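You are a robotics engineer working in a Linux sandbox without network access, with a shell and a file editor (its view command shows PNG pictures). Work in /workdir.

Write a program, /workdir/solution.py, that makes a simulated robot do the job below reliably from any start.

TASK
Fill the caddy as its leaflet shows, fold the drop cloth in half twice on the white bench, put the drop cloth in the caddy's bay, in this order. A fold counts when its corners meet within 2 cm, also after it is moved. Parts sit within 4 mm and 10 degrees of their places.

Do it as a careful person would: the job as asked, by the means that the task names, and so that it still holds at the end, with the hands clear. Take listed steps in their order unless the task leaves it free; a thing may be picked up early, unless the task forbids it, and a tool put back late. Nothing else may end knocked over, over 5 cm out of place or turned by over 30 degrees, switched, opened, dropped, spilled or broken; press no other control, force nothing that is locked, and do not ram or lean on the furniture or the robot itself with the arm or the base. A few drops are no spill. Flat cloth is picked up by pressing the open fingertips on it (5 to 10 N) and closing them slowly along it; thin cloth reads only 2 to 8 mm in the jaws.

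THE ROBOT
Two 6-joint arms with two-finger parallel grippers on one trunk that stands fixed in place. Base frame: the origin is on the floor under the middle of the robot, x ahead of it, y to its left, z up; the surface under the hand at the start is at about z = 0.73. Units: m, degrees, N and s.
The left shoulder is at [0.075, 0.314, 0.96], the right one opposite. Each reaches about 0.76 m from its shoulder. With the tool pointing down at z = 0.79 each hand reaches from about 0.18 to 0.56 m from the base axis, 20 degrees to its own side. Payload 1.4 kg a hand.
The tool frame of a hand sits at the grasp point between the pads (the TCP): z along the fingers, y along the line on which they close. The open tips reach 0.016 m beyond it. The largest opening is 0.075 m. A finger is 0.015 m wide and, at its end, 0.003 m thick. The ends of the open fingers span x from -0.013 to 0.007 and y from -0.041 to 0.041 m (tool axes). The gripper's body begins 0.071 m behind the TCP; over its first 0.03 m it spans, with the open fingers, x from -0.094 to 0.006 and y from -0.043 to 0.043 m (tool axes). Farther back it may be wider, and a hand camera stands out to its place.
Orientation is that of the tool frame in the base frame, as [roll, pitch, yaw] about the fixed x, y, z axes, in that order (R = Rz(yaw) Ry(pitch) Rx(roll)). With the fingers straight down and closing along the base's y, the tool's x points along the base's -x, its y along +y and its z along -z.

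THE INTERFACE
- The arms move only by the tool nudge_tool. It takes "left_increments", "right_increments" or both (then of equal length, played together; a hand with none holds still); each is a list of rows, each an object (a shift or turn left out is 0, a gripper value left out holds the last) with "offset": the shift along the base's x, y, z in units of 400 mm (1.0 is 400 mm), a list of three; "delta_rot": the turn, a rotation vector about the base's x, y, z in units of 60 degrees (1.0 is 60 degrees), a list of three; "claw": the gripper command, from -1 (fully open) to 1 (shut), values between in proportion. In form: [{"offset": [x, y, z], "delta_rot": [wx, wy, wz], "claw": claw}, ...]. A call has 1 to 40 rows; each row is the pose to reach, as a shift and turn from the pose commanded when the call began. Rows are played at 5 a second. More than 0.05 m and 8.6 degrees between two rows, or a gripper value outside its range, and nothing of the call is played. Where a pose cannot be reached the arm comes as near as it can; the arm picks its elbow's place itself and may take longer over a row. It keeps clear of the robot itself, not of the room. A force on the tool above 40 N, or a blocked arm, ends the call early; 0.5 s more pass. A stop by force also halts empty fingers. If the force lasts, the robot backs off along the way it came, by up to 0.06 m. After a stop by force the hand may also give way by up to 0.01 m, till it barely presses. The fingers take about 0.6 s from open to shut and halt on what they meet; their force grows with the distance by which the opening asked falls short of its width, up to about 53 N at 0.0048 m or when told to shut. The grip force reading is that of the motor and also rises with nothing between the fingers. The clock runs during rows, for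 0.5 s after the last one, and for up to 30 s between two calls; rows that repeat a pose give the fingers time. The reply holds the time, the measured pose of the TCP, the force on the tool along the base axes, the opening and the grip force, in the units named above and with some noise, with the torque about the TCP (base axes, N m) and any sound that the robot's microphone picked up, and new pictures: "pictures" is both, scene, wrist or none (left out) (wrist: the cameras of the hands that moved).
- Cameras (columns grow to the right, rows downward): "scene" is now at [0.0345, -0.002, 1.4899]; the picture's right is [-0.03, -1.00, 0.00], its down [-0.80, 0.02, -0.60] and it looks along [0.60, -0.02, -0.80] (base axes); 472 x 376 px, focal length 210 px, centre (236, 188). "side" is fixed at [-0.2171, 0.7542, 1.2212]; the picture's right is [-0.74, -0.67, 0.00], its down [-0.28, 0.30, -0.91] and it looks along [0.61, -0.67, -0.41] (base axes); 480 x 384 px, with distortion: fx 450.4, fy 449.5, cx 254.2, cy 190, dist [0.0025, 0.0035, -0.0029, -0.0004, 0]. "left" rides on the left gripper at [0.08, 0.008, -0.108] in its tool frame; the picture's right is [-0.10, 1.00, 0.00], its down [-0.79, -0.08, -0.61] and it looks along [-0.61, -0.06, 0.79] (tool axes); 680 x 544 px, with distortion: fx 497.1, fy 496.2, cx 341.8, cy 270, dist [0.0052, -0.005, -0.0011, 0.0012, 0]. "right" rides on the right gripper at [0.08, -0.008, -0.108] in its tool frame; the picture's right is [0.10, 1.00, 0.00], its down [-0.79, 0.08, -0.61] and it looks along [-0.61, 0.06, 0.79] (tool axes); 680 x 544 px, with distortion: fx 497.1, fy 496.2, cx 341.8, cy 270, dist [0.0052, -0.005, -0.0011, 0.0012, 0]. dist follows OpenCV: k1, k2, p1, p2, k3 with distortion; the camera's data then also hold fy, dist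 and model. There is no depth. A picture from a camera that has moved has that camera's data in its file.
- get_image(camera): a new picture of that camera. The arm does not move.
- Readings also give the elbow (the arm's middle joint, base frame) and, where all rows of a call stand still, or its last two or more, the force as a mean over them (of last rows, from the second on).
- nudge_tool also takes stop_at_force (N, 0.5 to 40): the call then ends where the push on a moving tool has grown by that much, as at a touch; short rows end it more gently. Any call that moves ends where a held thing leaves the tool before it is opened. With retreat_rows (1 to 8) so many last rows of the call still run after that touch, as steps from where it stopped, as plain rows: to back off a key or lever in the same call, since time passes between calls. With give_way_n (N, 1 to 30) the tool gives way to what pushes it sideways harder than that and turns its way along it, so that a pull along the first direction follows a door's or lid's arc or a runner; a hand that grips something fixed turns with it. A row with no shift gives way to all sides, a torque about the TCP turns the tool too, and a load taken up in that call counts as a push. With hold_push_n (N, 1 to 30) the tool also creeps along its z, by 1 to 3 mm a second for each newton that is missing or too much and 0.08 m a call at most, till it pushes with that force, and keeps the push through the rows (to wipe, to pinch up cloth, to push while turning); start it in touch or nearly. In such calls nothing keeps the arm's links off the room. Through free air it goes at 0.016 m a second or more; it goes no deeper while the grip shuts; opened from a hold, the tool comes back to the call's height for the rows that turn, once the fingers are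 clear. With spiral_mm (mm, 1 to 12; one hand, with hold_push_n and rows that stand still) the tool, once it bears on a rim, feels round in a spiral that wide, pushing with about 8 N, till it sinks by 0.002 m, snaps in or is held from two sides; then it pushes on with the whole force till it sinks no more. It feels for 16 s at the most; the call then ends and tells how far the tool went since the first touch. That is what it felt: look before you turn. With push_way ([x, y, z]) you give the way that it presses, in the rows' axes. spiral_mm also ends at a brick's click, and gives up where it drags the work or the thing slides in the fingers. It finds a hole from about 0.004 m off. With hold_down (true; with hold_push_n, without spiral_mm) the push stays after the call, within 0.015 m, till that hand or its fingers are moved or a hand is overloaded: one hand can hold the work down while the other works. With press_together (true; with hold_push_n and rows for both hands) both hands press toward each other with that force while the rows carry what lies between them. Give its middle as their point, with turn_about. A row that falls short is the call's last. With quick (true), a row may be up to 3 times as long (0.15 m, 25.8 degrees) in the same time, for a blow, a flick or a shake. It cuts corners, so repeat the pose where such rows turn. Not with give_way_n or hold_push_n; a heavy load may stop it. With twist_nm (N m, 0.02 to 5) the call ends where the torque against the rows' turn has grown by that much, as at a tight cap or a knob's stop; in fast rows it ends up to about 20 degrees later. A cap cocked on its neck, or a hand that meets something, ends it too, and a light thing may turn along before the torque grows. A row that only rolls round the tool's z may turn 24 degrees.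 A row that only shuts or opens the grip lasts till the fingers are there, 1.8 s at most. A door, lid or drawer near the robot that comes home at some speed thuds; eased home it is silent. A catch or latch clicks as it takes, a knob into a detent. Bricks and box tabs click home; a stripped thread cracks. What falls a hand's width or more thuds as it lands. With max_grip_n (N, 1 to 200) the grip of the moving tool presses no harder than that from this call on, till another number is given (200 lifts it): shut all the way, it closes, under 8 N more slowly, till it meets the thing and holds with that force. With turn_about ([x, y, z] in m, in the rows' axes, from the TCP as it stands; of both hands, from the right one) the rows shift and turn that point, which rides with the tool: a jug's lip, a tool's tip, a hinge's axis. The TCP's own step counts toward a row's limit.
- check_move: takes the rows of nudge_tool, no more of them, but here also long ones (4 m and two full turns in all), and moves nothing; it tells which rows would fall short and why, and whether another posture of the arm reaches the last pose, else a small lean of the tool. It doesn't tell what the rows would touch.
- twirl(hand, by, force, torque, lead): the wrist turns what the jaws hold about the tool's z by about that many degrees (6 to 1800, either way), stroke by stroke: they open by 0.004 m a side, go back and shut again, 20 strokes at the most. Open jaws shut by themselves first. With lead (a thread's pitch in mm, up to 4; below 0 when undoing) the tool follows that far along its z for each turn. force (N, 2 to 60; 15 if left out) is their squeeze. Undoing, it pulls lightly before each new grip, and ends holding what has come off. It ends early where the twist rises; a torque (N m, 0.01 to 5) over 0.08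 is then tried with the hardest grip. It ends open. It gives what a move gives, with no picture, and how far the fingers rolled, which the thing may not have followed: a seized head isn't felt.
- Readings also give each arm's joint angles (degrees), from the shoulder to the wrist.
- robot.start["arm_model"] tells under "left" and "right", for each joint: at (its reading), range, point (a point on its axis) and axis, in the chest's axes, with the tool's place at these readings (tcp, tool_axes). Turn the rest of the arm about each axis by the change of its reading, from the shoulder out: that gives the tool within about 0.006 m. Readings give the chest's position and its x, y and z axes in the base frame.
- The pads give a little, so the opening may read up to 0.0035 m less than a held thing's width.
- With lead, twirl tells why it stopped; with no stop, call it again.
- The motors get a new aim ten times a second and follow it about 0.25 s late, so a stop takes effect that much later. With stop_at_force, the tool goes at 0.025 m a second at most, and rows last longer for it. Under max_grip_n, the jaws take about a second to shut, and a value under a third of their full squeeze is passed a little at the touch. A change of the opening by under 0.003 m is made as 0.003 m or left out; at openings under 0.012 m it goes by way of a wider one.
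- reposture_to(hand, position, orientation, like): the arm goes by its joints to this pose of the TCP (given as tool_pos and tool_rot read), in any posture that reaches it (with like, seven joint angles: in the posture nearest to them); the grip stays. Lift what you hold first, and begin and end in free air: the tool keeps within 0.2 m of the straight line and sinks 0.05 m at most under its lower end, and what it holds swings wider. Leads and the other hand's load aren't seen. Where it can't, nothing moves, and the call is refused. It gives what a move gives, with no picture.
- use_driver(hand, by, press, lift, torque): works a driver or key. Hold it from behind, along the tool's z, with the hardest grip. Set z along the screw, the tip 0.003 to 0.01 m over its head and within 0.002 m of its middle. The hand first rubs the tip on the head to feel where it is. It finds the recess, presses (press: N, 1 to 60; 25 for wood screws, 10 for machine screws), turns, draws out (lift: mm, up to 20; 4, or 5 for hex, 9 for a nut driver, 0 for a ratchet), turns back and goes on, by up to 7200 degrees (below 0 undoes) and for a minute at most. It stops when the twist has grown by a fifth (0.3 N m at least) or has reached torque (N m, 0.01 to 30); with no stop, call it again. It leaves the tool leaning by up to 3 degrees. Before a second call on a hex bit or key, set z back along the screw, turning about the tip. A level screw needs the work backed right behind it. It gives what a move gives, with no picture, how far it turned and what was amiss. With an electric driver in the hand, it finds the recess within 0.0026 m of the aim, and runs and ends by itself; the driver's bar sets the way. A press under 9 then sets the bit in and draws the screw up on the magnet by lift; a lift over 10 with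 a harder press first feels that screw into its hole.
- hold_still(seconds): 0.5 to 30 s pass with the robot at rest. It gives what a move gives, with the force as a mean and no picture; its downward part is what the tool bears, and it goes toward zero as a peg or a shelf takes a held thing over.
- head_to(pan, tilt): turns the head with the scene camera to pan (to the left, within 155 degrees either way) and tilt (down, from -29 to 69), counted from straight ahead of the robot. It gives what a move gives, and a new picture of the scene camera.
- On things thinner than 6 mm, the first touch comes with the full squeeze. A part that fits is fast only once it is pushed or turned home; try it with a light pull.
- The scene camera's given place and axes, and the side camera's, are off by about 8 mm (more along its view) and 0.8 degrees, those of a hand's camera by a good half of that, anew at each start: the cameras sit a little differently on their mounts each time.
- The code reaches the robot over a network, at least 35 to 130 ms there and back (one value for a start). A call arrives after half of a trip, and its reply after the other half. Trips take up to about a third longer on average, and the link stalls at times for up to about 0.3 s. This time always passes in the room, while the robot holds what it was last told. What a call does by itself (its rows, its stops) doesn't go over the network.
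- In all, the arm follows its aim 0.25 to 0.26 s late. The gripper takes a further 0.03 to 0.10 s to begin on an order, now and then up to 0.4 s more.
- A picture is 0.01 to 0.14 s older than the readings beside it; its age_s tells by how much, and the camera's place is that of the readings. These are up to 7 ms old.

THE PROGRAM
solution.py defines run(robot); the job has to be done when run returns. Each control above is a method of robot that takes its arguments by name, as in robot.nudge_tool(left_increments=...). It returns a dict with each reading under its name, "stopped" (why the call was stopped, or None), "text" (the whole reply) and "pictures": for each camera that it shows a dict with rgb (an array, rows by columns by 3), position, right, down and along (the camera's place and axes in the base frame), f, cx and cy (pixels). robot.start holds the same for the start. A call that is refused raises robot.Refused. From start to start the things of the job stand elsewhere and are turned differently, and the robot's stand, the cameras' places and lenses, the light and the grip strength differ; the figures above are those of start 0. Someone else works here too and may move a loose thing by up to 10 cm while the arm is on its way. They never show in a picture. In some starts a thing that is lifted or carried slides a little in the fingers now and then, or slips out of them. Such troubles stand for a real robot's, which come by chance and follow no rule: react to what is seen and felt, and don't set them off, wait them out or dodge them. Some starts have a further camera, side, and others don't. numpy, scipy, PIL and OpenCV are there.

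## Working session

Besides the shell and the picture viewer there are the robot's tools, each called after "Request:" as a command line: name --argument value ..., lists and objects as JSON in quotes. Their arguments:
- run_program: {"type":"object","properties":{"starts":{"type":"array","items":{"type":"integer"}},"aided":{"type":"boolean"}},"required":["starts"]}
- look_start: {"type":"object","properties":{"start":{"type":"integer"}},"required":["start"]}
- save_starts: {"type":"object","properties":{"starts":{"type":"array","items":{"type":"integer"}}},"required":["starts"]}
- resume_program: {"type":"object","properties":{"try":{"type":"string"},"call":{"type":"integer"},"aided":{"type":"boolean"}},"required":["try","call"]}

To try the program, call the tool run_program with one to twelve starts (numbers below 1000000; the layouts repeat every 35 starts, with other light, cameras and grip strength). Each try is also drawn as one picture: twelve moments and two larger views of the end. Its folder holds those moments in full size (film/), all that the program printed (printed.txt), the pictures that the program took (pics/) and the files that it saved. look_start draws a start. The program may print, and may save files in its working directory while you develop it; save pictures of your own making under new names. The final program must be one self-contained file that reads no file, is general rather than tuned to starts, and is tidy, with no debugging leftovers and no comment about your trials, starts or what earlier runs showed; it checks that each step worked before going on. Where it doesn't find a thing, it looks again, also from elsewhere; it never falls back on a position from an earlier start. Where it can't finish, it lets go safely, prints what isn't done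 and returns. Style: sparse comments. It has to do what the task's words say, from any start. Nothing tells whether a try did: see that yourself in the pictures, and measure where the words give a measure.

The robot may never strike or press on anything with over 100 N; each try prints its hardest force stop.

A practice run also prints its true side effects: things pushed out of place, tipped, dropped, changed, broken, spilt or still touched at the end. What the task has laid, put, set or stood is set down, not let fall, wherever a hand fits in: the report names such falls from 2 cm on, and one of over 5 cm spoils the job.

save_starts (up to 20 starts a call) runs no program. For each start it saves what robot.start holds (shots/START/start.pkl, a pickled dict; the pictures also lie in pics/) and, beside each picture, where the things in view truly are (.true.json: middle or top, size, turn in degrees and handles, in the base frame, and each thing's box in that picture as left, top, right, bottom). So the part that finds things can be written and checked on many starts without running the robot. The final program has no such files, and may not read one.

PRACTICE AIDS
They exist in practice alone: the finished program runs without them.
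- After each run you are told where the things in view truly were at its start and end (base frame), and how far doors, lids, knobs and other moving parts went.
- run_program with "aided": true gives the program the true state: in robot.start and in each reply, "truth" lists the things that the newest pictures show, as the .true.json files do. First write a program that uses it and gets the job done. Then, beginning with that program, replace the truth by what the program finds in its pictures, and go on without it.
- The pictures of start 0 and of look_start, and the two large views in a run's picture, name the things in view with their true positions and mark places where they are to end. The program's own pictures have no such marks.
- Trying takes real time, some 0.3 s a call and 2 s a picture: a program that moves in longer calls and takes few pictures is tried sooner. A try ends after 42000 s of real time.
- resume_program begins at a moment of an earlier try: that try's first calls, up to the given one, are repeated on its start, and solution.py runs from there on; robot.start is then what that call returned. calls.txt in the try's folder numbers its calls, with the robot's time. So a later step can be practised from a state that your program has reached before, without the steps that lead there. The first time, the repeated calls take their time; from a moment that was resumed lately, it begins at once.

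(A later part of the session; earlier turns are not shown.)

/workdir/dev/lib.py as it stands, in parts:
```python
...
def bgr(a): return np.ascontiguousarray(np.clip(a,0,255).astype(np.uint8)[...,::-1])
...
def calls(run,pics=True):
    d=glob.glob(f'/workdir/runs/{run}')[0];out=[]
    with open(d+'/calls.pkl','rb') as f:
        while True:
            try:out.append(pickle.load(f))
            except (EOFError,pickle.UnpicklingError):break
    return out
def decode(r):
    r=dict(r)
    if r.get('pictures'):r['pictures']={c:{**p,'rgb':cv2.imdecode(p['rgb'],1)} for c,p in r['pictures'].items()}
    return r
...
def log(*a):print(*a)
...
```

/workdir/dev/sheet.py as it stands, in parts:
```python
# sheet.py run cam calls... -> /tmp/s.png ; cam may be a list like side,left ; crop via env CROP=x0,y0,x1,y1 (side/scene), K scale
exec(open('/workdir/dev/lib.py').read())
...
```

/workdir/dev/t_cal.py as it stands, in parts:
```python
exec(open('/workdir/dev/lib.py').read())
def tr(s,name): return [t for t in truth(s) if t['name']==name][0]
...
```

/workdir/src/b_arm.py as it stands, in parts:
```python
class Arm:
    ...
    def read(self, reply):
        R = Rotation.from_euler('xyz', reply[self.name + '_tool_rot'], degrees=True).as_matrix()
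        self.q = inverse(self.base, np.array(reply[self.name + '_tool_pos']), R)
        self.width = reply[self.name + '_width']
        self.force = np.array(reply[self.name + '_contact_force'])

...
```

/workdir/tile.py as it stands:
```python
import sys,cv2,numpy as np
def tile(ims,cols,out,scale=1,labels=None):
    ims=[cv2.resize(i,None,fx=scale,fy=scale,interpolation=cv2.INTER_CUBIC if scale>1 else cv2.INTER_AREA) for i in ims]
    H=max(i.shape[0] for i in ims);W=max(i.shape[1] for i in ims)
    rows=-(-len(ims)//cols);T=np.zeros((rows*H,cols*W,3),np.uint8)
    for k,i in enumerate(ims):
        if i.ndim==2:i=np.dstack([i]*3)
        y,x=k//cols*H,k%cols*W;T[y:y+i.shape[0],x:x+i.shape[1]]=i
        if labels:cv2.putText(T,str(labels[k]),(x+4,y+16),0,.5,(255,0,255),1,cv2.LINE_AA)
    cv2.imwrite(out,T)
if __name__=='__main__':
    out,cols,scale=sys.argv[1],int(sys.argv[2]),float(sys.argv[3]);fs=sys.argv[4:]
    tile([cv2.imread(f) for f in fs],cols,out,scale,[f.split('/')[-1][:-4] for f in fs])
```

```bash
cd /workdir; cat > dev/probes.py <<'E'
import json,sys,re,numpy as np
for S in (1,2,12,18,5,13,15,8,6,16,14):
    print('==',S)
    for l in open(f'/workdir/runs/038_start{S}/log.txt'):
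        if 'PROBE' not in l: continue
        P=json.loads(l.split('PROBE')[1]);c=np.array(P['c']);e=(c[3]-c[0])[1],(c[2]-c[1])[1];xo=((c[3]-c[0]+c[2]-c[1])/2)[0]
        s=P['seen'] or [99,99,99]
        print(P['j'],'%3d c%2d o%2d F%2d/%2d e%3.0f%3.0f xo%3.0f at%3.0f,%4.1f draw%3.0f%3.0f rest%3.0f%3.0f g%4.1f dw%4.1f'%(P['n'],P['cell'],1000*P['o'],P['force'],P['F'][0],*e,xo,s[0],s[1],*P['draw'],*P['rest'],P['g'],P['w'][0]-P['w'][1]),'s%d'%P['stops'] if P['stops'] else '','OK' if P['draw'][1]>5 else '')
E
python dev/probes.py
```

```text
== 1
0  71 c 0 o40 F 8/10 e -3 -3 xo  8 at 19,-0.8 draw 17 15 rest  7  7 g 0.0 dw12.5  OK
1  98 c 4 o40 F 8/11 e -3 -4 xo  7 at 19,-7.1 draw 11 12 rest  4  3 g 1.9 dw13.7  OK
2 111 c-4 o46 F 8/10 e -4 -4 xo  8 at 99,99.0 draw  9  8 rest  2  1 g 2.7 dw13.4  OK
3 124 c 2 o40 F 8/11 e -3 -2 xo  8 at 12,-3.2 draw 10  9 rest  4  2 g 0.1 dw11.5  OK
4 150 c-2 o36 F 8/11 e -3 -4 xo  7 at 20,-3.0 draw 16  7 rest  9  1 g 3.4 dw13.5  OK
5 169 c 0 o46 F 8/10 e  2 -6 xo 11 at 23,-2.1 draw 14  8 rest  8  3 g 1.3 dw13.8  OK
6 189 c 0 o40 F26/25 e  9 -4 xo 13 at 19,-0.3 draw  6  8 rest  0  1 g 2.3 dw13.8 s1 OK
== 2
0  61 c 0 o40 F 8/11 e -3 -3 xo  7 at 20,-2.6 draw 12 11 rest  6  6 g 1.2 dw14.3  OK
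1  79 c 4 o46 F 8/10 e -2 -3 xo  7 at 99,99.0 draw 13 12 rest  2  3 g 1.5 dw13.4  OK
2  92 c-4 o40 F 8/ 9 e -1 -2 xo  7 at 99,99.0 draw  9  7 rest  2  1 g 1.6 dw13.1  OK
3 117 c 2 o36 F 8/11 e -2 -3 xo  8 at 18,-3.0 draw  9  9 rest -0 -0 g 1.9 dw13.1  OK
4 137 c-2 o46 F 8/ 9 e -2 -3 xo  7 at 16,-0.1 draw  9  9 rest  2  2 g 1.5 dw13.1  OK
5 150 c 0 o40 F 8/11 e -2 -2 xo  7 at 19,-1.0 draw 11 11 rest  2  1 g 1.8 dw13.1  OK
6 162 c 0 o40 F26/26 e -1 -2 xo  7 at 18,-2.6 draw  9  9 rest  0  1 g 3.7 dw14.0  OK
== 12
0  81 c 0 o46 F 8/12 e -2 -3 xo  8 at 16,-4.3 draw 12 13 rest  4  4 g 0.0 dw11.8  OK
1  94 c 4 o40 F 8/10 e -2 -3 xo  8 at 99,99.0 draw  9  5 rest  3 -0 g 0.0 dw11.8  
1 103 c 4 o40 F16/19 e -2 -6 xo  9 at 99,99.0 draw  8  2 rest -2 -1 g 0.9 dw14.0  
1 114 c 4 o40 F26/26 e -6 -8 xo  8 at 99,99.0 draw  9  1 rest  7  0 g11.5 dw12.0 s1 
2 140 c-4 o36 F 8/11 e 28-12 xo 17 at 18,-21.9 draw  8 10 rest -0  5 g 0.1 dw11.6  OK
3 166 c 2 o46 F 8/11 e 23-11 xo 17 at 16, 4.8 draw  9  9 rest  0  1 g 1.5 dw13.8  OK
4 177 c-2 o40 F 8/14 e 22-18 xo 17 at 14,-0.1 draw  9 11 rest  2  4 g 0.0 dw12.8  OK
5 202 c 0 o40 F 8/10 e 20-13 xo 17 at 16, 0.9 draw  9 11 rest -2  2 g 1.4 dw14.0  OK
6 215 c 0 o46 F26/28 e 19-10 xo 15 at 17, 3.7 draw  8 10 rest -3 -1 g 3.5 dw14.0  OK
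== 18
0  54 c 0 o40 F 8/10 e -4 -3 xo  9 at  9,-1.3 draw 13 10 rest  9  6 g 1.4 dw12.3  OK
1  79 c 4 o36 F 8/11 e -3 -4 xo  9 at 20,-2.7 draw  9  8 rest  2  3 g 2.8 dw12.0  OK
2 106 c-4 o46 F 8/11 e -3 -4 xo  9 at 21,-22.8 draw  9  9 rest -0  1 g 2.3 dw12.0  OK
3 130 c 2 o40 F 8/12 e -3 -3 xo  9 at 16, 0.3 draw 10  9 rest  2  2 g 1.8 dw11.7  OK
4 155 c-2 o40 F 8/12 e -3 -4 xo  9 at 22,-5.1 draw 12 11 rest  6  4 g 2.2 dw12.9  OK
5 168 c 0 o46 F 8/11 e -2 -4 xo  9 at 24,-5.0 draw 10 10 rest -0 -0 g 1.4 dw12.9  OK
6 194 c 0 o40 F26/26 e -3 -4 xo  9 at  9,-1.0 draw  6  1 rest  6  0 g 0.8 dw12.9 s1 
== 5
0  66 c 0 o36 F 8/13 e -1 -1 xo  5 at 17, 0.7 draw 11 11 rest  7  7 g 1.4 dw13.2  OK
1  79 c 4 o46 F 8/11 e -1 -1 xo  5 at 99,99.0 draw  9  8 rest  2  2 g 1.2 dw13.2  OK
2  90 c-4 o40 F 8/13 e  0 -3 xo  6 at 99,99.0 draw  6  7 rest -1  1 g 1.6 dw13.2  OK
3 117 c 2 o40 F 8/11 e -1 -2 xo  5 at 26,-6.3 draw 10 11 rest  2  2 g 1.5 dw12.9  OK
4 136 c-2 o46 F 8/12 e -1 -2 xo  5 at 23,-2.3 draw  8  9 rest  3  3 g 1.4 dw12.9  OK
5 163 c 0 o40 F 8/11 e -1 -2 xo  5 at 12,-2.3 draw  4  1 rest  2  1 g 0.8 dw12.9  
5 174 c 0 o40 F16/20 e  1 -2 xo  5 at 12,-2.3 draw  3  0 rest  2 -1 g 7.1 dw12.9 s1 
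5 183 c 0 o40 F26/29 e  1 -6 xo  6 at 12,-2.3 draw -1 -1 rest -1 -1 g10.3 dw10.9  
6 196 c 0 o36 F26/28 e  0 -5 xo  6 at 21,-2.1 draw 11 13 rest  1  3 g 3.8 dw13.9  OK
== 13
0  75 c 0 o46 F 8/ 8 e -2 -3 xo  4 at 15,-1.2 draw 11 11 rest  5  6 g 1.5 dw12.2  OK
1  86 c 4 o40 F 8/ 9 e -2 -1 xo  4 at 99,99.0 draw 11  9 rest  4  3 g 1.6 dw13.2  OK
2  98 c-4 o40 F 8/ 9 e -1 -3 xo  5 at 99,99.0 draw  5  6 rest -1 -1 g 1.2 dw12.3  OK
3 118 c 2 o46 F 8/10 e -0 -2 xo  4 at 16,-1.8 draw 11 11 rest -0 -0 g 2.4 dw12.9  OK
4 144 c-2 o40 F 8/12 e -1 -3 xo  4 at  0,-2.9 draw  1  1 rest -1  0 g 6.0 dw12.3  
4 155 c-2 o40 F16/20 e -1 -3 xo  4 at  0,-2.9 draw  0  0 rest  0  0 g 0.1 dw11.5 s1 
4 166 c-2 o40 F26/35 e -1 -3 xo  4 at  0,-2.9 draw  0  0 rest  0  0 g12.1 dw 9.8 s1 
5 186 c 0 o36 F 8/17 e -1 -3 xo  4 at 99,99.0 draw  0  0 rest  0  0 g 0.0 dw11.7  
5 195 c 0 o36 F16/26 e -1 -3 xo  4 at 99,99.0 draw  0  0 rest  0  0 g 0.0 dw10.7  
5 204 c 0 o36 F26/33 e -1 -3 xo  4 at 99,99.0 draw  0  0 rest  0  0 g 0.0 dw11.2  
6 215 c 0 o46 F26/25 e -4-11 xo -4 at 99,99.0 draw  0 -0 rest -2 -1 g 0.7 dw12.7  
== 15
0  66 c 0 o40 F 8/12 e -2 -3 xo  6 at 24,-0.3 draw 18 19 rest  6  6 g 2.3 dw13.3  OK
1  79 c 4 o40 F 8/12 e -2 -1 xo  6 at 24,-1.1 draw 19 19 rest  6  8 g 2.8 dw12.9  OK
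2 104 c-4 o46 F 8/11 e -3 -1 xo  5 at 99,99.0 draw  9 10 rest  0  1 g 1.8 dw12.9  OK
3 124 c 2 o40 F 8/ 9 e -1  1 xo  5 at  9,-1.9 draw  9  6 rest  2 -1 g 1.6 dw13.3  OK
4 144 c-2 o36 F 8/ 9 e  2  0 xo  7 at 17,-0.5 draw 12 12 rest  4  2 g 1.5 dw12.9  OK
5 156 c 0 o46 F 8/10 e  1  0 xo  7 at 20, 0.5 draw  9  8 rest -1  0 g 1.0 dw13.3  OK
6 176 c 0 o40 F26/26 e  1 -1 xo  7 at 20,-1.5 draw 10 10 rest  3  4 g 1.2 dw13.3 s1 OK
== 8
0  69 c 0 o40 F 8/12 e -1 -1 xo  4 at 23,-0.6 draw 16 15 rest  6  6 g 0.0 dw11.9  OK
1  89 c 4 o46 F 8/10 e -0 -1 xo  5 at 20, 0.2 draw 12 12 rest  2  3 g 0.1 dw12.4  OK
2 115 c-4 o40 F 8/12 e  0 -0 xo  5 at 11,-11.9 draw 10  8 rest  5  2 g 0.0 dw12.4  OK
3 135 c 2 o36 F 8/10 e  1 -1 xo  5 at 20,-0.1 draw 12 12 rest -1 -0 g 0.0 dw11.5  OK
4 160 c-2 o46 F 8/12 e  1 -1 xo  5 at 19, 1.7 draw 12 13 rest  8  8 g 0.0 dw12.4  OK
5 171 c 0 o40 F 8/11 e  1 -0 xo  5 at 17,-1.6 draw  8  7 rest -1 -0 g 0.0 dw11.8  OK
6 185 c 0 o40 F26/25 e  1 -0 xo  5 at 19,-0.9 draw 10 10 rest -1  0 g 0.1 dw12.0 s1 OK
== 6
0  78 c 0 o46 F 8/10 e  0 -0 xo  3 at 17, 0.4 draw 16 14 rest  7  6 g 1.6 dw13.8  OK
1  91 c 4 o40 F 8/11 e  1 -0 xo  3 at  8,-1.3 draw 12 12 rest  2  3 g 1.4 dw14.2  OK
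2 102 c-4 o36 F 8/10 e  1 -0 xo  3 at 99,99.0 draw  8  5 rest  3  0 g 2.9 dw13.0  OK
3 120 c 2 o46 F 8/11 e  2 -1 xo  4 at 17,-1.8 draw 11 13 rest  2  3 g 1.8 dw14.2  OK
4 146 c-2 o40 F 8/11 e  2  0 xo  3 at 18,-4.2 draw  8  8 rest  1  1 g 2.5 dw13.0  OK
5 164 c 0 o40 F 8/10 e  2  0 xo  4 at 17,-0.2 draw  8  8 rest -2 -1 g 1.5 dw13.2  OK
6 177 c 0 o46 F26/25 e  2  0 xo  3 at 19, 0.9 draw 10 10 rest -1 -1 g 3.6 dw13.2  OK
== 16
0  58 c 0 o40 F 8/ 9 e  0  0 xo  5 at 10,-0.6 draw 15 13 rest  7  7 g 1.0 dw14.1  OK
1  71 c 4 o36 F 8/12 e  1  0 xo  5 at 22, 0.5 draw 11 11 rest  0  1 g 0.0 dw11.3  OK
2  96 c-4 o46 F 8/11 e  1 -0 xo  5 at 14, 5.0 draw 11 11 rest  7  6 g 0.1 dw12.6  OK
3 121 c 2 o40 F 8/11 e  3  1 xo  6 at 21, 2.2 draw 13 15 rest -1  1 g 2.4 dw13.1  OK
4 140 c-2 o40 F 8/11 e  1  2 xo  5 at 18, 1.0 draw 16 15 rest  9  9 g 0.1 dw12.4  OK
5 167 c 0 o46 F 8/11 e  2  3 xo  5 at 12, 0.5 draw  9  8 rest  1 -1 g 1.2 dw11.2  OK
6 187 c 0 o40 F26/25 e  3  2 xo  5 at 13, 2.2 draw 11 10 rest -0 -0 g 2.6 dw14.2  OK
== 14
0  50 c 0 o36 F 8/11 e  3  2 xo  4 at 15,-0.1 draw 13 12 rest  5  4 g 2.1 dw11.9  OK
1  77 c 4 o46 F 8/11 e  4  2 xo  5 at 18,-4.6 draw 11 10 rest  4  5 g 0.9 dw12.4  OK
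2  89 c-4 o40 F 8/12 e  1  2 xo  3 at 99,99.0 draw 12 11 rest  2  3 g 2.1 dw12.1  OK
3 116 c 2 o40 F 8/11 e  2  2 xo  4 at 16,-1.9 draw 10 10 rest  2  1 g 2.1 dw13.1  OK
4 143 c-2 o46 F 8/12 e  2  1 xo  3 at 15, 1.0 draw 10 10 rest  2  1 g 1.5 dw13.0  OK
5 156 c 0 o40 F 8/10 e  2  3 xo  4 at  7, 0.4 draw  9  6 rest  4  1 g 1.2 dw12.2  OK
6 171 c 0 o36 F26/26 e  4  2 xo  4 at 20, 2.6 draw  9 10 rest -2 -1 g 1.7 dw12.4 s1 OK
```

```bash
cd /workdir; cat > /tmp/p3.py <<'E'
exec(open('/workdir/dev/lib.py').read())
ims=[]
for S in (1,2,12,18,5,13,15,8,6,16,14):
    Ps=[json.loads(l.split('PROBE')[1]) for l in open(f'/workdir/runs/038_start{S}/log.txt') if 'PROBE' in l]
    C=calls(f'038_start{S}')
    for P in (Ps[0],next(P for P in Ps if P['j']==5)):
        k=P['n']
        if 'left' not in (C[k][2].get('pictures') or {}): continue
        im=bgr(decode(C[k][2])['pictures']['left']['rgb'])[90:250,190:510][::-1,::-1].astype(np.float32)
        im=np.clip((im-np.percentile(im,2))*255/(np.percentile(im,99.5)-np.percentile(im,2)),0,255).astype(np.uint8)
        im=cv2.resize(im,None,fx=1.4,fy=1.4,interpolation=cv2.INTER_CUBIC);cv2.putText(im,f"{S} {k} o{P['o']} {P['draw']}",(5,20),0,.6,(0,0,255),2);ims.append(im)
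ims+=[ims[0]*0]*(-len(ims)%4)
cv2.imwrite('/tmp/s.png',np.vstack([np.hstack(ims[i:i+4]) for i in range(0,len(ims),4)]))
E
python /tmp/p3.py
```

```text
(no output)
```

View /tmp/s.png

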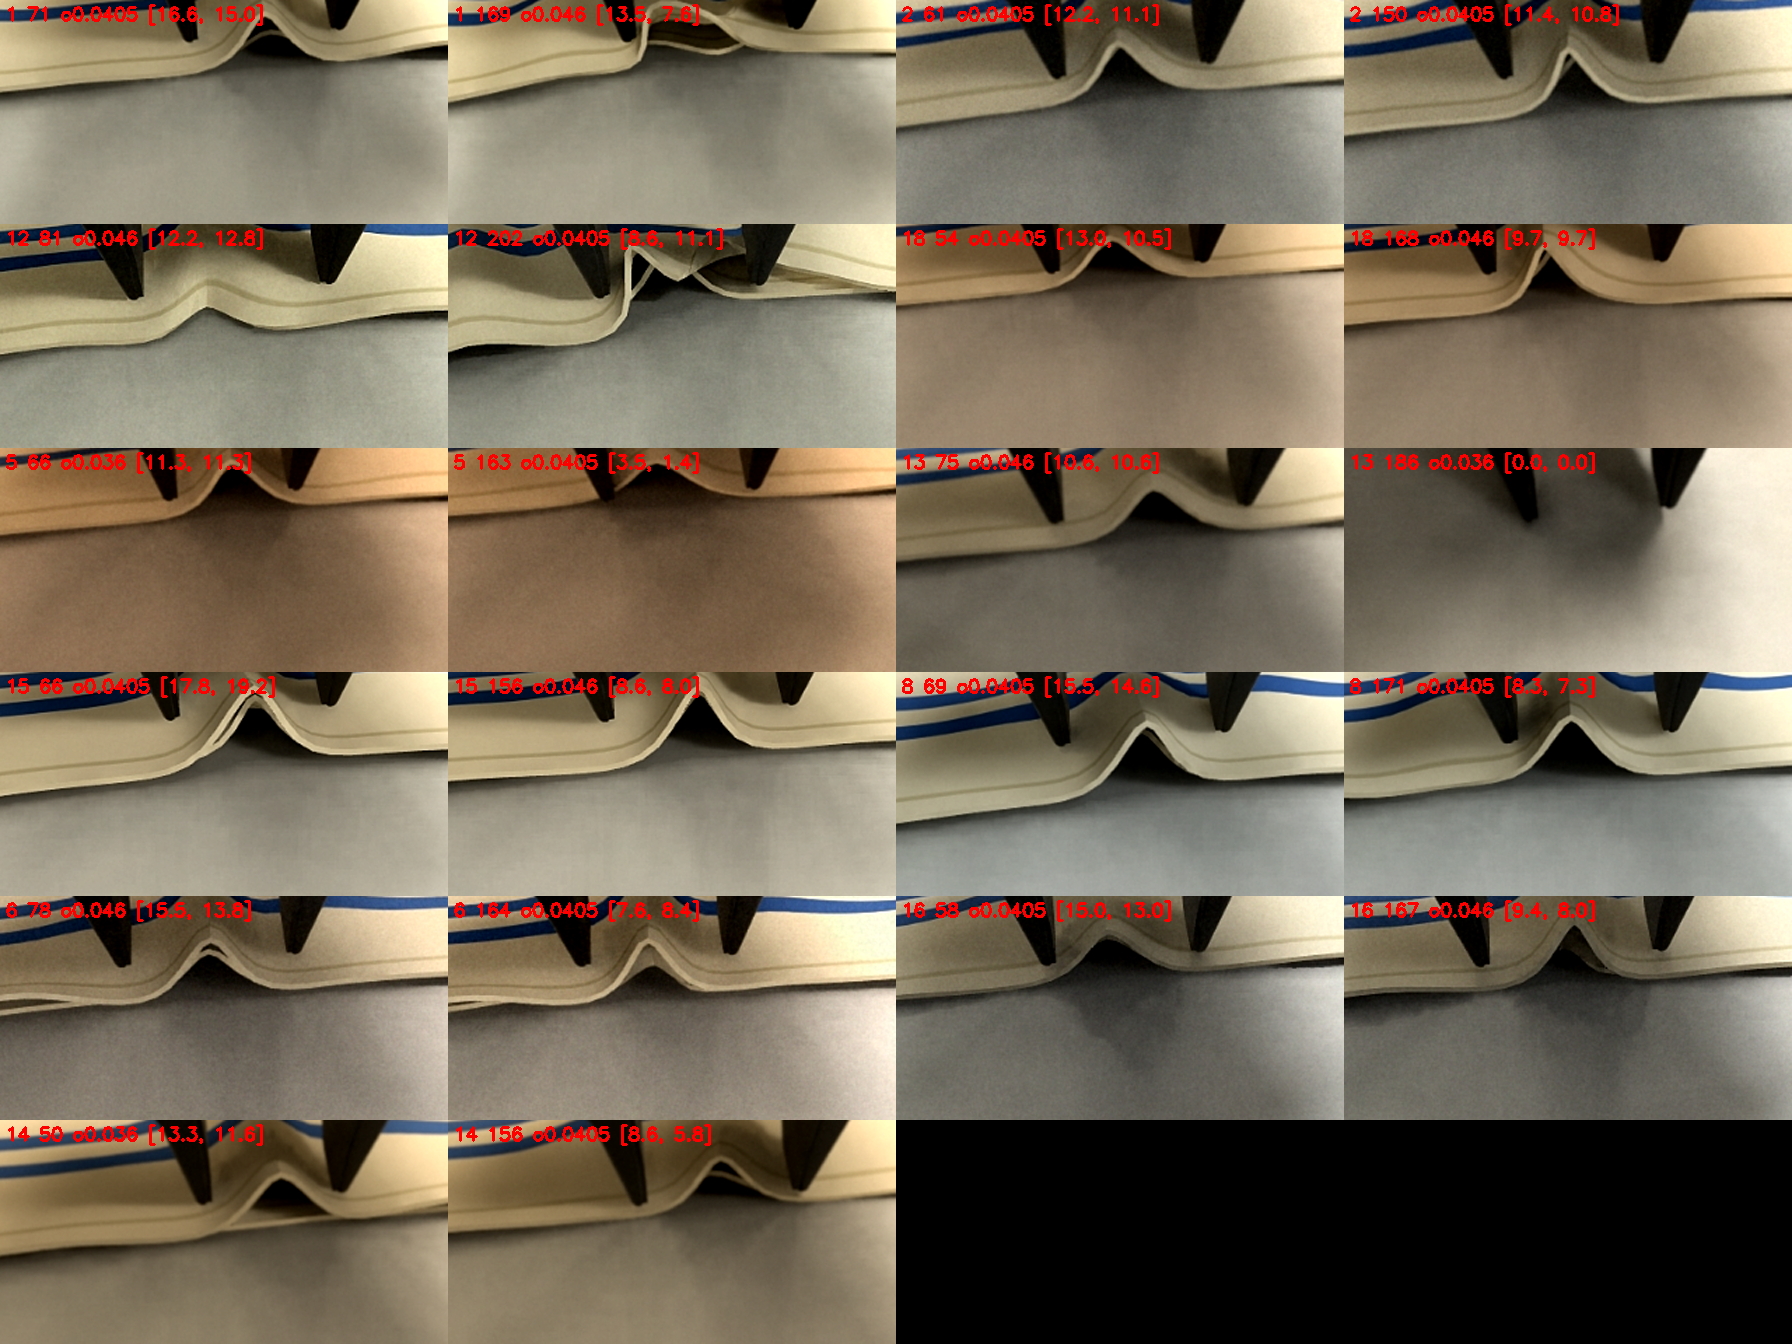

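```bash
cd /workdir; for d in 035_start0 035_start4 035_start10 036_start1 036_start3 036_start5 036_start13 036_start15 036_start18 033_start5 033_start8 033_start12 033_start15; do echo "== $d"; sed -n '/located Half/,$p' runs/$d/log.txt | grep -E "Half|pinched|STATE 8|bench|again|Quarter|corners|carried 1[12]|BAY" | sed 's/ *>> [0-9]* t[0-9]* //; s/  */ /g; s/\[ *0\.[0-9]* [^]]*\] share/share/' | cut -c1-130; done
```

```text
== 035_start0
located Half share 0.87 [[3.4,2.9],[3.3,0.2],[9.0,-2.0],[5.1,1.9]] xo,e [3.7,-1.6]
pinched w [3.0,0.0] moved [[1,-20],[-24,16],[-25,17],[2,-20]]
pinched w [3.0,1.9] moved [[9,-1],[31,-5],[26,-6],[8,0]]
 STATE 8 [157, 2, 1, 31, 7, -42, -1, -14]
carried 12 w [3.0,1.9] 15 [[0,9,-3],[2,-2,3],[-3,-5,2],[0,-3,-3]] z 1
bench w [36.5,23.8] 14 [[0,9,-3],[2,-2,3],[-3,-4,2],[0,-3,-2]] z 1
again w [3.2,23.8] 15 [[0,9,-3],[2,-2,3],[-3,-5,2],[0,-3,-2]] z 1
located Quarter share 0.77 [[-2.3,17.4],[0.2,6.3],[-4.9,3.5],[-1.8,5.4]] 15
corners 0 w [3.2,4.6] 24 [[22,14,-22],[26,-7,-27],[31,-7,-31],[33,6,-22]]
carried 11 w [24.3,4.6] 26 [[4,12,-10],[3,-5,6],[-2,-5,9],[-6,-1,-5]] z 25
BAY 13 [[77,-78,7],[80,-79,13],[88,-77,13],[85,-75,9]]
located Quarter share 0.60 [[9.0,-45.2],[7.4,-47.9],[6.5,-56.0],[9.1,-53.5]] 13
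== 035_start4
located Half share 0.87 [[3.9,-1.5],[7.4,-5.2],[12.9,-3.4],[8.8,-0.5]] xo,e [5.2,1.4]
pinched w [3.5,2.1] moved [[5,-15],[-1,21],[-2,18],[4,-13]]
 STATE 8 [158, -2, 11, 21, 7, -30, 16, -18]
carried 12 w [3.4,1.9] 14 [[3,9,-3],[-5,-1,2],[0,-4,1],[1,-3,-2]] z 1
bench w [36.0,24.0] 14 [[3,9,-3],[-4,-1,2],[0,-4,1],[2,-3,-2]] z 1
again w [3.2,24.0] 15 [[4,9,-3],[-5,-1,2],[-1,-5,1],[1,-4,-2]] z 1
located Quarter share 0.93 [[8.4,11.1],[3.3,-0.7],[8.2,-3.5],[9.9,-2.0]] 15
corners 0 w [3.0,3.8] 19 [[33,7,-9],[30,-7,-22],[39,-5,-16],[38,0,-9]]
corners 0.008 w [3.0,4.8] 21 [[41,8,-14],[36,-5,-30],[47,-4,-22],[43,2,-17]]
carried 11 w [24.2,5.0] 36 [[5,-9,-12],[-11,7,16],[-3,8,7],[9,-7,-10]] z 23
BAY 13 [[-77,74,7],[-84,83,12],[-87,75,10],[-84,70,9]]
located Quarter share 0.83 [[14.4,-5.7],[3.8,-9.2],[10.2,-14.2],[15.8,-12.8]] 13
== 035_start10
located Half share 0.87 [[2.2,-2.2],[6.2,-4.1],[9.0,-5.2],[7.5,-2.1]] xo,e [4.1,-0.5]
pinched w [3.8,3.0] moved [[1,-15],[-1,17],[-2,17],[-1,-16]]
 STATE 8 [160, 4, 0, 26, 2, -28, 7, -10]
carried 12 w [3.4,3.0] 17 [[0,11,-3],[-3,-5,3],[1,-5,1],[2,0,-2]] z 1
bench w [36.5,23.9] 17 [[0,11,-3],[-3,-5,3],[1,-6,1],[2,-1,-2]] z 1
again w [4.9,23.9] 15 [[0,9,-3],[-3,-2,3],[0,-5,1],[2,-3,-2]] z 1
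located Quarter share 0.92 [[2.6,12.4],[2.8,0.0],[6.3,-1.1],[7.7,1.3]] 15
corners 0 w [3.4,4.6] 25 [[33,13,-11],[28,-8,-25],[35,-4,-22],[36,0,-14]]
carried 11 w [24.3,4.6] 24 [[-5,-1,-10],[3,6,11],[4,-2,6],[-3,-2,-9]] z 23
BAY 11 [[73,-72,7],[70,-79,13],[77,-72,11],[75,-70,9]]
located Quarter share 0.86 [[10.5,-8.1],[4.5,-3.9],[9.2,-11.9],[11.8,-10.6]] 11
== 036_start1
located Half share 0.84 [[2.4,2.0],[4.8,-1.8],[6.2,-1.6],[7.4,2.0]] xo,e [3.2,0.1]
pinched w [2.9,1.9] moved [[-1,-16],[0,18],[-2,18],[-1,-14]]
 STATE 8 [161, 4, 5, 30, 4, -33, 0, -4]
carried 12 w [2.6,1.9] 12 [[-1,7,-3],[0,-2,3],[-1,-4,2],[3,-2,-2]] z 1
bench w [36.5,23.7] 12 [[0,7,-3],[0,-2,3],[-2,-4,2],[3,-2,-2]] z 1
again w [2.6,23.7] 12 [[0,7,-3],[-2,-2,3],[-2,-4,2],[3,-2,-2]] z 1
located Quarter share 0.83 [[2.6,11.0],[1.7,1.8],[1.9,-0.2],[6.7,2.4]] 12
corners 0 w [2.6,4.5] 27 [[17,16,-10],[21,-8,-17],[28,-8,-18],[30,-4,-8]]
carried 11 w [23.4,4.5] 23 [[12,-1,-7],[-3,-2,8],[-8,2,6],[-1,2,-7]] z 21
BAY 13 [[-61,75,7],[-66,76,13],[-72,70,12],[-66,70,8]]
located Quarter share 0.67 [[11.7,0.7],[9.2,-3.6],[12.1,-10.9],[15.0,-5.7]] 13
== 036_start3
located Half share 0.88 [[3.2,2.4],[6.2,-0.5],[19.0,-2.9],[13.1,0.7]] xo,e [11.4,-2.1]
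pinched w [6.0,2.6] moved [[3,-16],[2,15],[-6,14],[0,-16]]
 STATE 8 [159, -1, 19, 22, 6, -32, 16, -17]
carried 12 w [3.4,2.6] 15 [[0,9,-2],[-5,-1,4],[1,-5,2],[3,-4,-2]] z 1
bench w [35.6,23.7] 15 [[0,9,-2],[-6,-1,4],[1,-5,2],[4,-3,-2]] z 1
again w [4.4,23.7] 15 [[0,9,-2],[-5,0,4],[2,-5,2],[4,-3,-2]] z 1
located Quarter share 0.89 [[5.4,10.0],[2.5,0.1],[10.4,-3.3],[11.9,-0.9]] 15
corners 0 w [4.2,4.7] 20 [[35,9,-10],[30,-6,-21],[38,-5,-14],[36,-1,-8]]
carried 11 w [24.2,4.7] 28 [[-7,2,-10],[4,3,16],[5,-5,5],[-1,1,-10]] z 11
BAY 12 [[-67,75,7],[-67,80,12],[-70,73,10],[-68,69,8]]
located Quarter share 0.83 [[10.1,-6.9],[5.3,-5.1],[10.5,-10.1],[15.6,-10.0]] 12
== 036_start5
located Half share 0.88 [[2.3,1.0],[5.6,-2.8],[9.8,-2.2],[8.7,1.2]] xo,e [5.3,0.4]
pinched w [4.0,2.0] moved [[-8,-22],[-8,13],[-10,14],[-5,-19]]
 STATE 8 [163, -1, 4, 28, -2, -23, 4, -4]
carried 12 w [3.6,2.0] 23 [[-2,15,-2],[-4,-3,3],[-2,-8,1],[7,-3,-2]] z 1
bench w [35.6,23.8] 25 [[-2,16,-2],[-4,-4,3],[-1,-9,1],[8,-3,-2]] z 1
again w [3.0,23.8] 25 [[-2,16,-2],[-4,-5,3],[-1,-9,1],[8,-3,-2]] z 1
located Quarter share 0.88 [[1.4,25.8],[3.5,4.8],[7.3,1.5],[14.9,9.1]] 25
corners 0 w [3.0,4.3] 29 [[10,18,-5],[16,0,-21],[30,0,-17],[22,3,-6]]
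carried 11 w [23.8,4.3] 24 [[0,6,-10],[8,-1,12],[-7,-2,6],[-1,-2,-7]] z 32
BAY 16 [[42,-105,18],[42,-98,20],[52,-92,18],[44,-91,12]]
located Quarter share 0.89 [[-3.1,-6.4],[4.1,-7.8],[8.0,-18.5],[10.3,-10.3]] 16
== 036_start13
located Half share 0.88 [[2.9,2.7],[4.2,-1.4],[9.2,-2.0],[11.4,1.5]] xo,e [6.7,-0.9]
pinched w [3.2,2.0] moved [[5,-18],[0,16],[-2,17],[3,-16]]
 STATE 8 [155, 2, 2, 34, 3, -24, 2, -9]
carried 12 w [3.0,2.0] 16 [[-2,9,-2],[-4,-1,4],[-1,-6,2],[7,-3,-2]] z 1
bench w [36.0,24.0] 15 [[-2,9,-2],[-4,0,3],[-1,-5,2],[8,-3,-2]] z 1
again w [3.2,24.0] 15 [[-1,9,-2],[-4,0,3],[-2,-5,2],[8,-3,-2]] z 1
located Quarter share 0.92 [[4.1,9.6],[2.9,0.2],[5.8,-4.4],[15.2,-0.5]] 15
corners 0 w [3.0,4.0] 25 [[23,14,-11],[26,-7,-21],[31,-8,-19],[30,-6,-7]]
carried 11 w [24.3,4.0] 20 [[3,-10,-6],[-3,1,9],[-1,5,7],[1,4,-8]] z 35
BAY 21 [[-70,99,7],[-73,85,13],[-77,79,12],[-73,85,8]]
located Quarter share 0.96 [[-8.6,1.7],[3.4,-5.8],[7.7,-11.0],[3.4,-5.8]] 21
== 036_start15
located Half share 0.87 [[3.0,0.5],[5.0,-3.0],[10.8,-3.4],[11.0,-0.4]] xo,e [6.9,-0.6]
pinched w [5.7,2.7] moved [[6,-16],[0,21],[1,18],[4,-15]]
 STATE 8 [161, 4, 2, 31, -1, -24, 4, -5]
carried 12 w [3.4,2.7] 16 [[0,5,-3],[-9,2,2],[2,-5,1],[7,-2,-2]] z 1
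bench w [36.1,23.6] 15 [[0,6,-3],[-8,2,2],[1,-5,1],[6,-2,-2]] z 1
again w [3.0,23.6] 15 [[1,5,-3],[-8,1,2],[1,-5,1],[6,-2,-2]] z 1
located Quarter share 0.92 [[9.6,6.7],[1.6,0.9],[11.7,-3.1],[16.0,0.9]] 15
corners 0 w [3.0,4.6] 18 [[38,8,-10],[35,-6,-21],[41,-9,-14],[36,-1,-8]]
carried 11 w [23.9,4.6] 25 [[0,7,-7],[1,-4,15],[-2,-3,0],[2,1,-6]] z 11
BAY 11 [[-74,67,7],[-77,71,12],[-79,64,12],[-76,61,8]]
located Quarter share 0.64 [[20.6,-55.8],[15.9,-57.7],[22.7,-61.9],[26.5,-59.5]] 11
== 036_start18
located Half share 0.88 [[3.4,0.8],[5.2,-1.9],[13.2,-2.2],[11.4,0.5]] xo,e [8.1,-0.3]
pinched w [6.6,2.1] moved [[1,-17],[4,15],[-1,16],[0,-17]]
 STATE 8 [166, 3, -3, 33, 7, -31, 6, -12]
carried 12 w [3.3,1.8] 21 [[-3,13,-2],[-5,-2,3],[2,-5,1],[5,-6,-2]] z 1
bench w [35.7,24.0] 22 [[-4,14,-2],[-5,-2,3],[3,-5,1],[6,-6,-2]] z 1
again w [4.8,24.0] 22 [[-4,14,-2],[-5,-1,3],[3,-6,1],[6,-7,-2]] z 1
located Quarter share 0.88 [[1.6,18.0],[2.3,3.0],[10.7,-0.1],[13.8,-0.7]] 22
corners 0 w [4.5,4.8] 24 [[26,18,-15],[28,-3,-24],[33,-4,-18],[36,-2,-11]]
carried 11 w [24.0,4.8] 18 [[1,8,-6],[6,-2,8],[-1,-4,3],[-5,-2,-5]] z 54
BAY 21 [[62,-108,7],[61,-92,13],[67,-88,12],[68,-88,8]]
located Quarter share 0.99 [[-15.1,-1.3],[0.5,-5.0],[2.3,-12.4],[2.2,-13.4]] 21
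== 033_start5
located Half share 0.92 [[2.0,0.2],[5.4,-2.4],[10.7,-3.7],[7.4,-2.5]] 
pinched w [3.0,1.7] moved [[-7,-20],[-6,15],[-8,15],[-7,-18]]
carried 12 w [2.6,1.7] 21 [[7,10,-2],[-9,6,3],[-4,-8,1],[6,-8,-2]] z 1
bench w [35.6,23.8] 22 [[7,10,-2],[-10,6,3],[-4,-8,0],[6,-8,-2]] z 1
again w [3.3,23.8] 23 [[7,9,-2],[-10,6,3],[-5,-7,0],[7,-9,-2]] z 1
located Quarter share 0.70 [[17.4,9.9],[2.0,2.5],[10.9,-8.2],[22.9,-6.2]] 23
corners 0 w [3.3,5.0] 26 [[25,17,-9],[28,0,-29],[38,-2,-23],[35,-6,-12]]
carried 11 w [24.4,5.0] 26 [[2,7,-13],[8,0,11],[-4,-3,7],[-6,-4,-6]] z 34
BAY 23 [[67,-82,7],[67,-97,13],[79,-88,11],[76,-77,9]]
located Quarter share 0.99 [[15.1,-8.4],[0.3,-3.8],[5.7,-18.0],[17.7,-17.6]] 23
== 033_start8
located Half share 0.88 [[2.4,2.1],[5.1,-1.9],[11.7,-3.2],[11.9,-0.2]] 
pinched w [2.8,3.5] moved [[3,-20],[-1,17],[-4,17],[-1,-17]]
carried 12 w [2.3,3.2] 22 [[-2,14,-1],[-6,-2,3],[3,-8,0],[6,-4,-1]] z 1
bench w [36.1,24.4] 25 [[-2,16,-1],[-6,-3,3],[3,-8,0],[6,-4,-1]] z 1
again w [3.5,24.4] 20 [[-1,13,-1],[-5,0,3],[1,-6,1],[6,-6,-1]] z 1
located Quarter share 0.96 [[4.5,17.7],[2.6,4.2],[10.4,-0.6],[14.4,-0.0]] 20
corners 0 w [3.5,4.6] 21 [[30,11,-28],[33,-5,-34],[43,-5,-28],[42,2,-20]]
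carried 11 w [23.7,4.8] 19 [[-11,5,-6],[1,5,6],[4,-3,3],[5,-6,-5]] z 47
BAY 16 [[69,-85,7],[72,-84,12],[80,-77,11],[80,-73,8]]
located Quarter share 0.90 [[3.0,-1.8],[3.4,-4.9],[7.6,-14.0],[11.3,-15.8]] 16
== 033_start12
located Half share 0.88 [[2.5,1.5],[4.7,-0.5],[8.5,-2.1],[8.5,-0.4]] 
pinched w [3.0,2.4] moved [[-7,-18],[-6,18],[-6,18],[-9,-17]]
carried 12 w [2.8,2.4] 14 [[4,7,-3],[-7,3,3],[-2,-6,1],[4,-4,-1]] z 1
bench w [36.2,24.4] 15 [[4,8,-3],[-7,2,3],[-2,-6,1],[4,-4,-1]] z 1
again w [3.4,24.4] 15 [[4,8,-3],[-7,2,3],[-2,-6,1],[4,-4,-1]] z 1
located Quarter share 0.75 [[13.3,8.8],[3.4,1.9],[9.7,-5.1],[15.4,-3.1]] 15
corners 0 w [3.2,4.2] 30 [[19,18,-20],[27,-7,-32],[34,-6,-30],[34,2,-19]]
carried 11 w [23.8,4.4] 23 [[-7,2,-11],[1,5,10],[6,-3,7],[0,-4,-7]] z 35
BAY 13 [[70,-83,7],[66,-94,13],[76,-88,12],[73,-83,9]]
located Quarter share 0.89 [[8.0,-6.3],[-1.3,-0.1],[2.4,-10.6],[7.7,-9.3]] 13
== 033_start15
located Half share 0.84 [[2.5,1.2],[5.7,-2.8],[8.7,-3.8],[6.4,-0.3]] 
pinched w [3.0,3.0] moved [[0,-17],[-2,18],[-4,18],[-2,-16]]
carried 12 w [2.7,3.0] 15 [[-1,9,-1],[-1,-5,4],[2,-5,0],[1,1,-1]] z 1
bench w [35.7,24.3] 15 [[-1,9,-1],[-1,-5,4],[2,-5,0],[1,1,-1]] z 1
again w [3.0,24.3] 15 [[-2,9,-1],[0,-5,4],[1,-5,0],[1,0,-1]] z 1
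located Quarter share 0.87 [[-0.6,19.5],[2.1,5.7],[3.1,5.8],[3.6,9.9]] 15
corners 0 w [3.0,4.6] 22 [[31,14,-24],[33,-8,-25],[39,-2,-23],[39,2,-19]]
carried 11 w [23.9,4.6] 21 [[0,11,-5],[3,-4,9],[-2,-4,2],[-1,-2,-4]] z 24
BAY 8 [[-79,80,7],[-80,79,13],[-83,75,9],[-82,74,7]]
located Quarter share 0.55 [[25.8,-60.2],[26.6,-60.6],[30.0,-64.9],[30.5,-64.0]] 8
```

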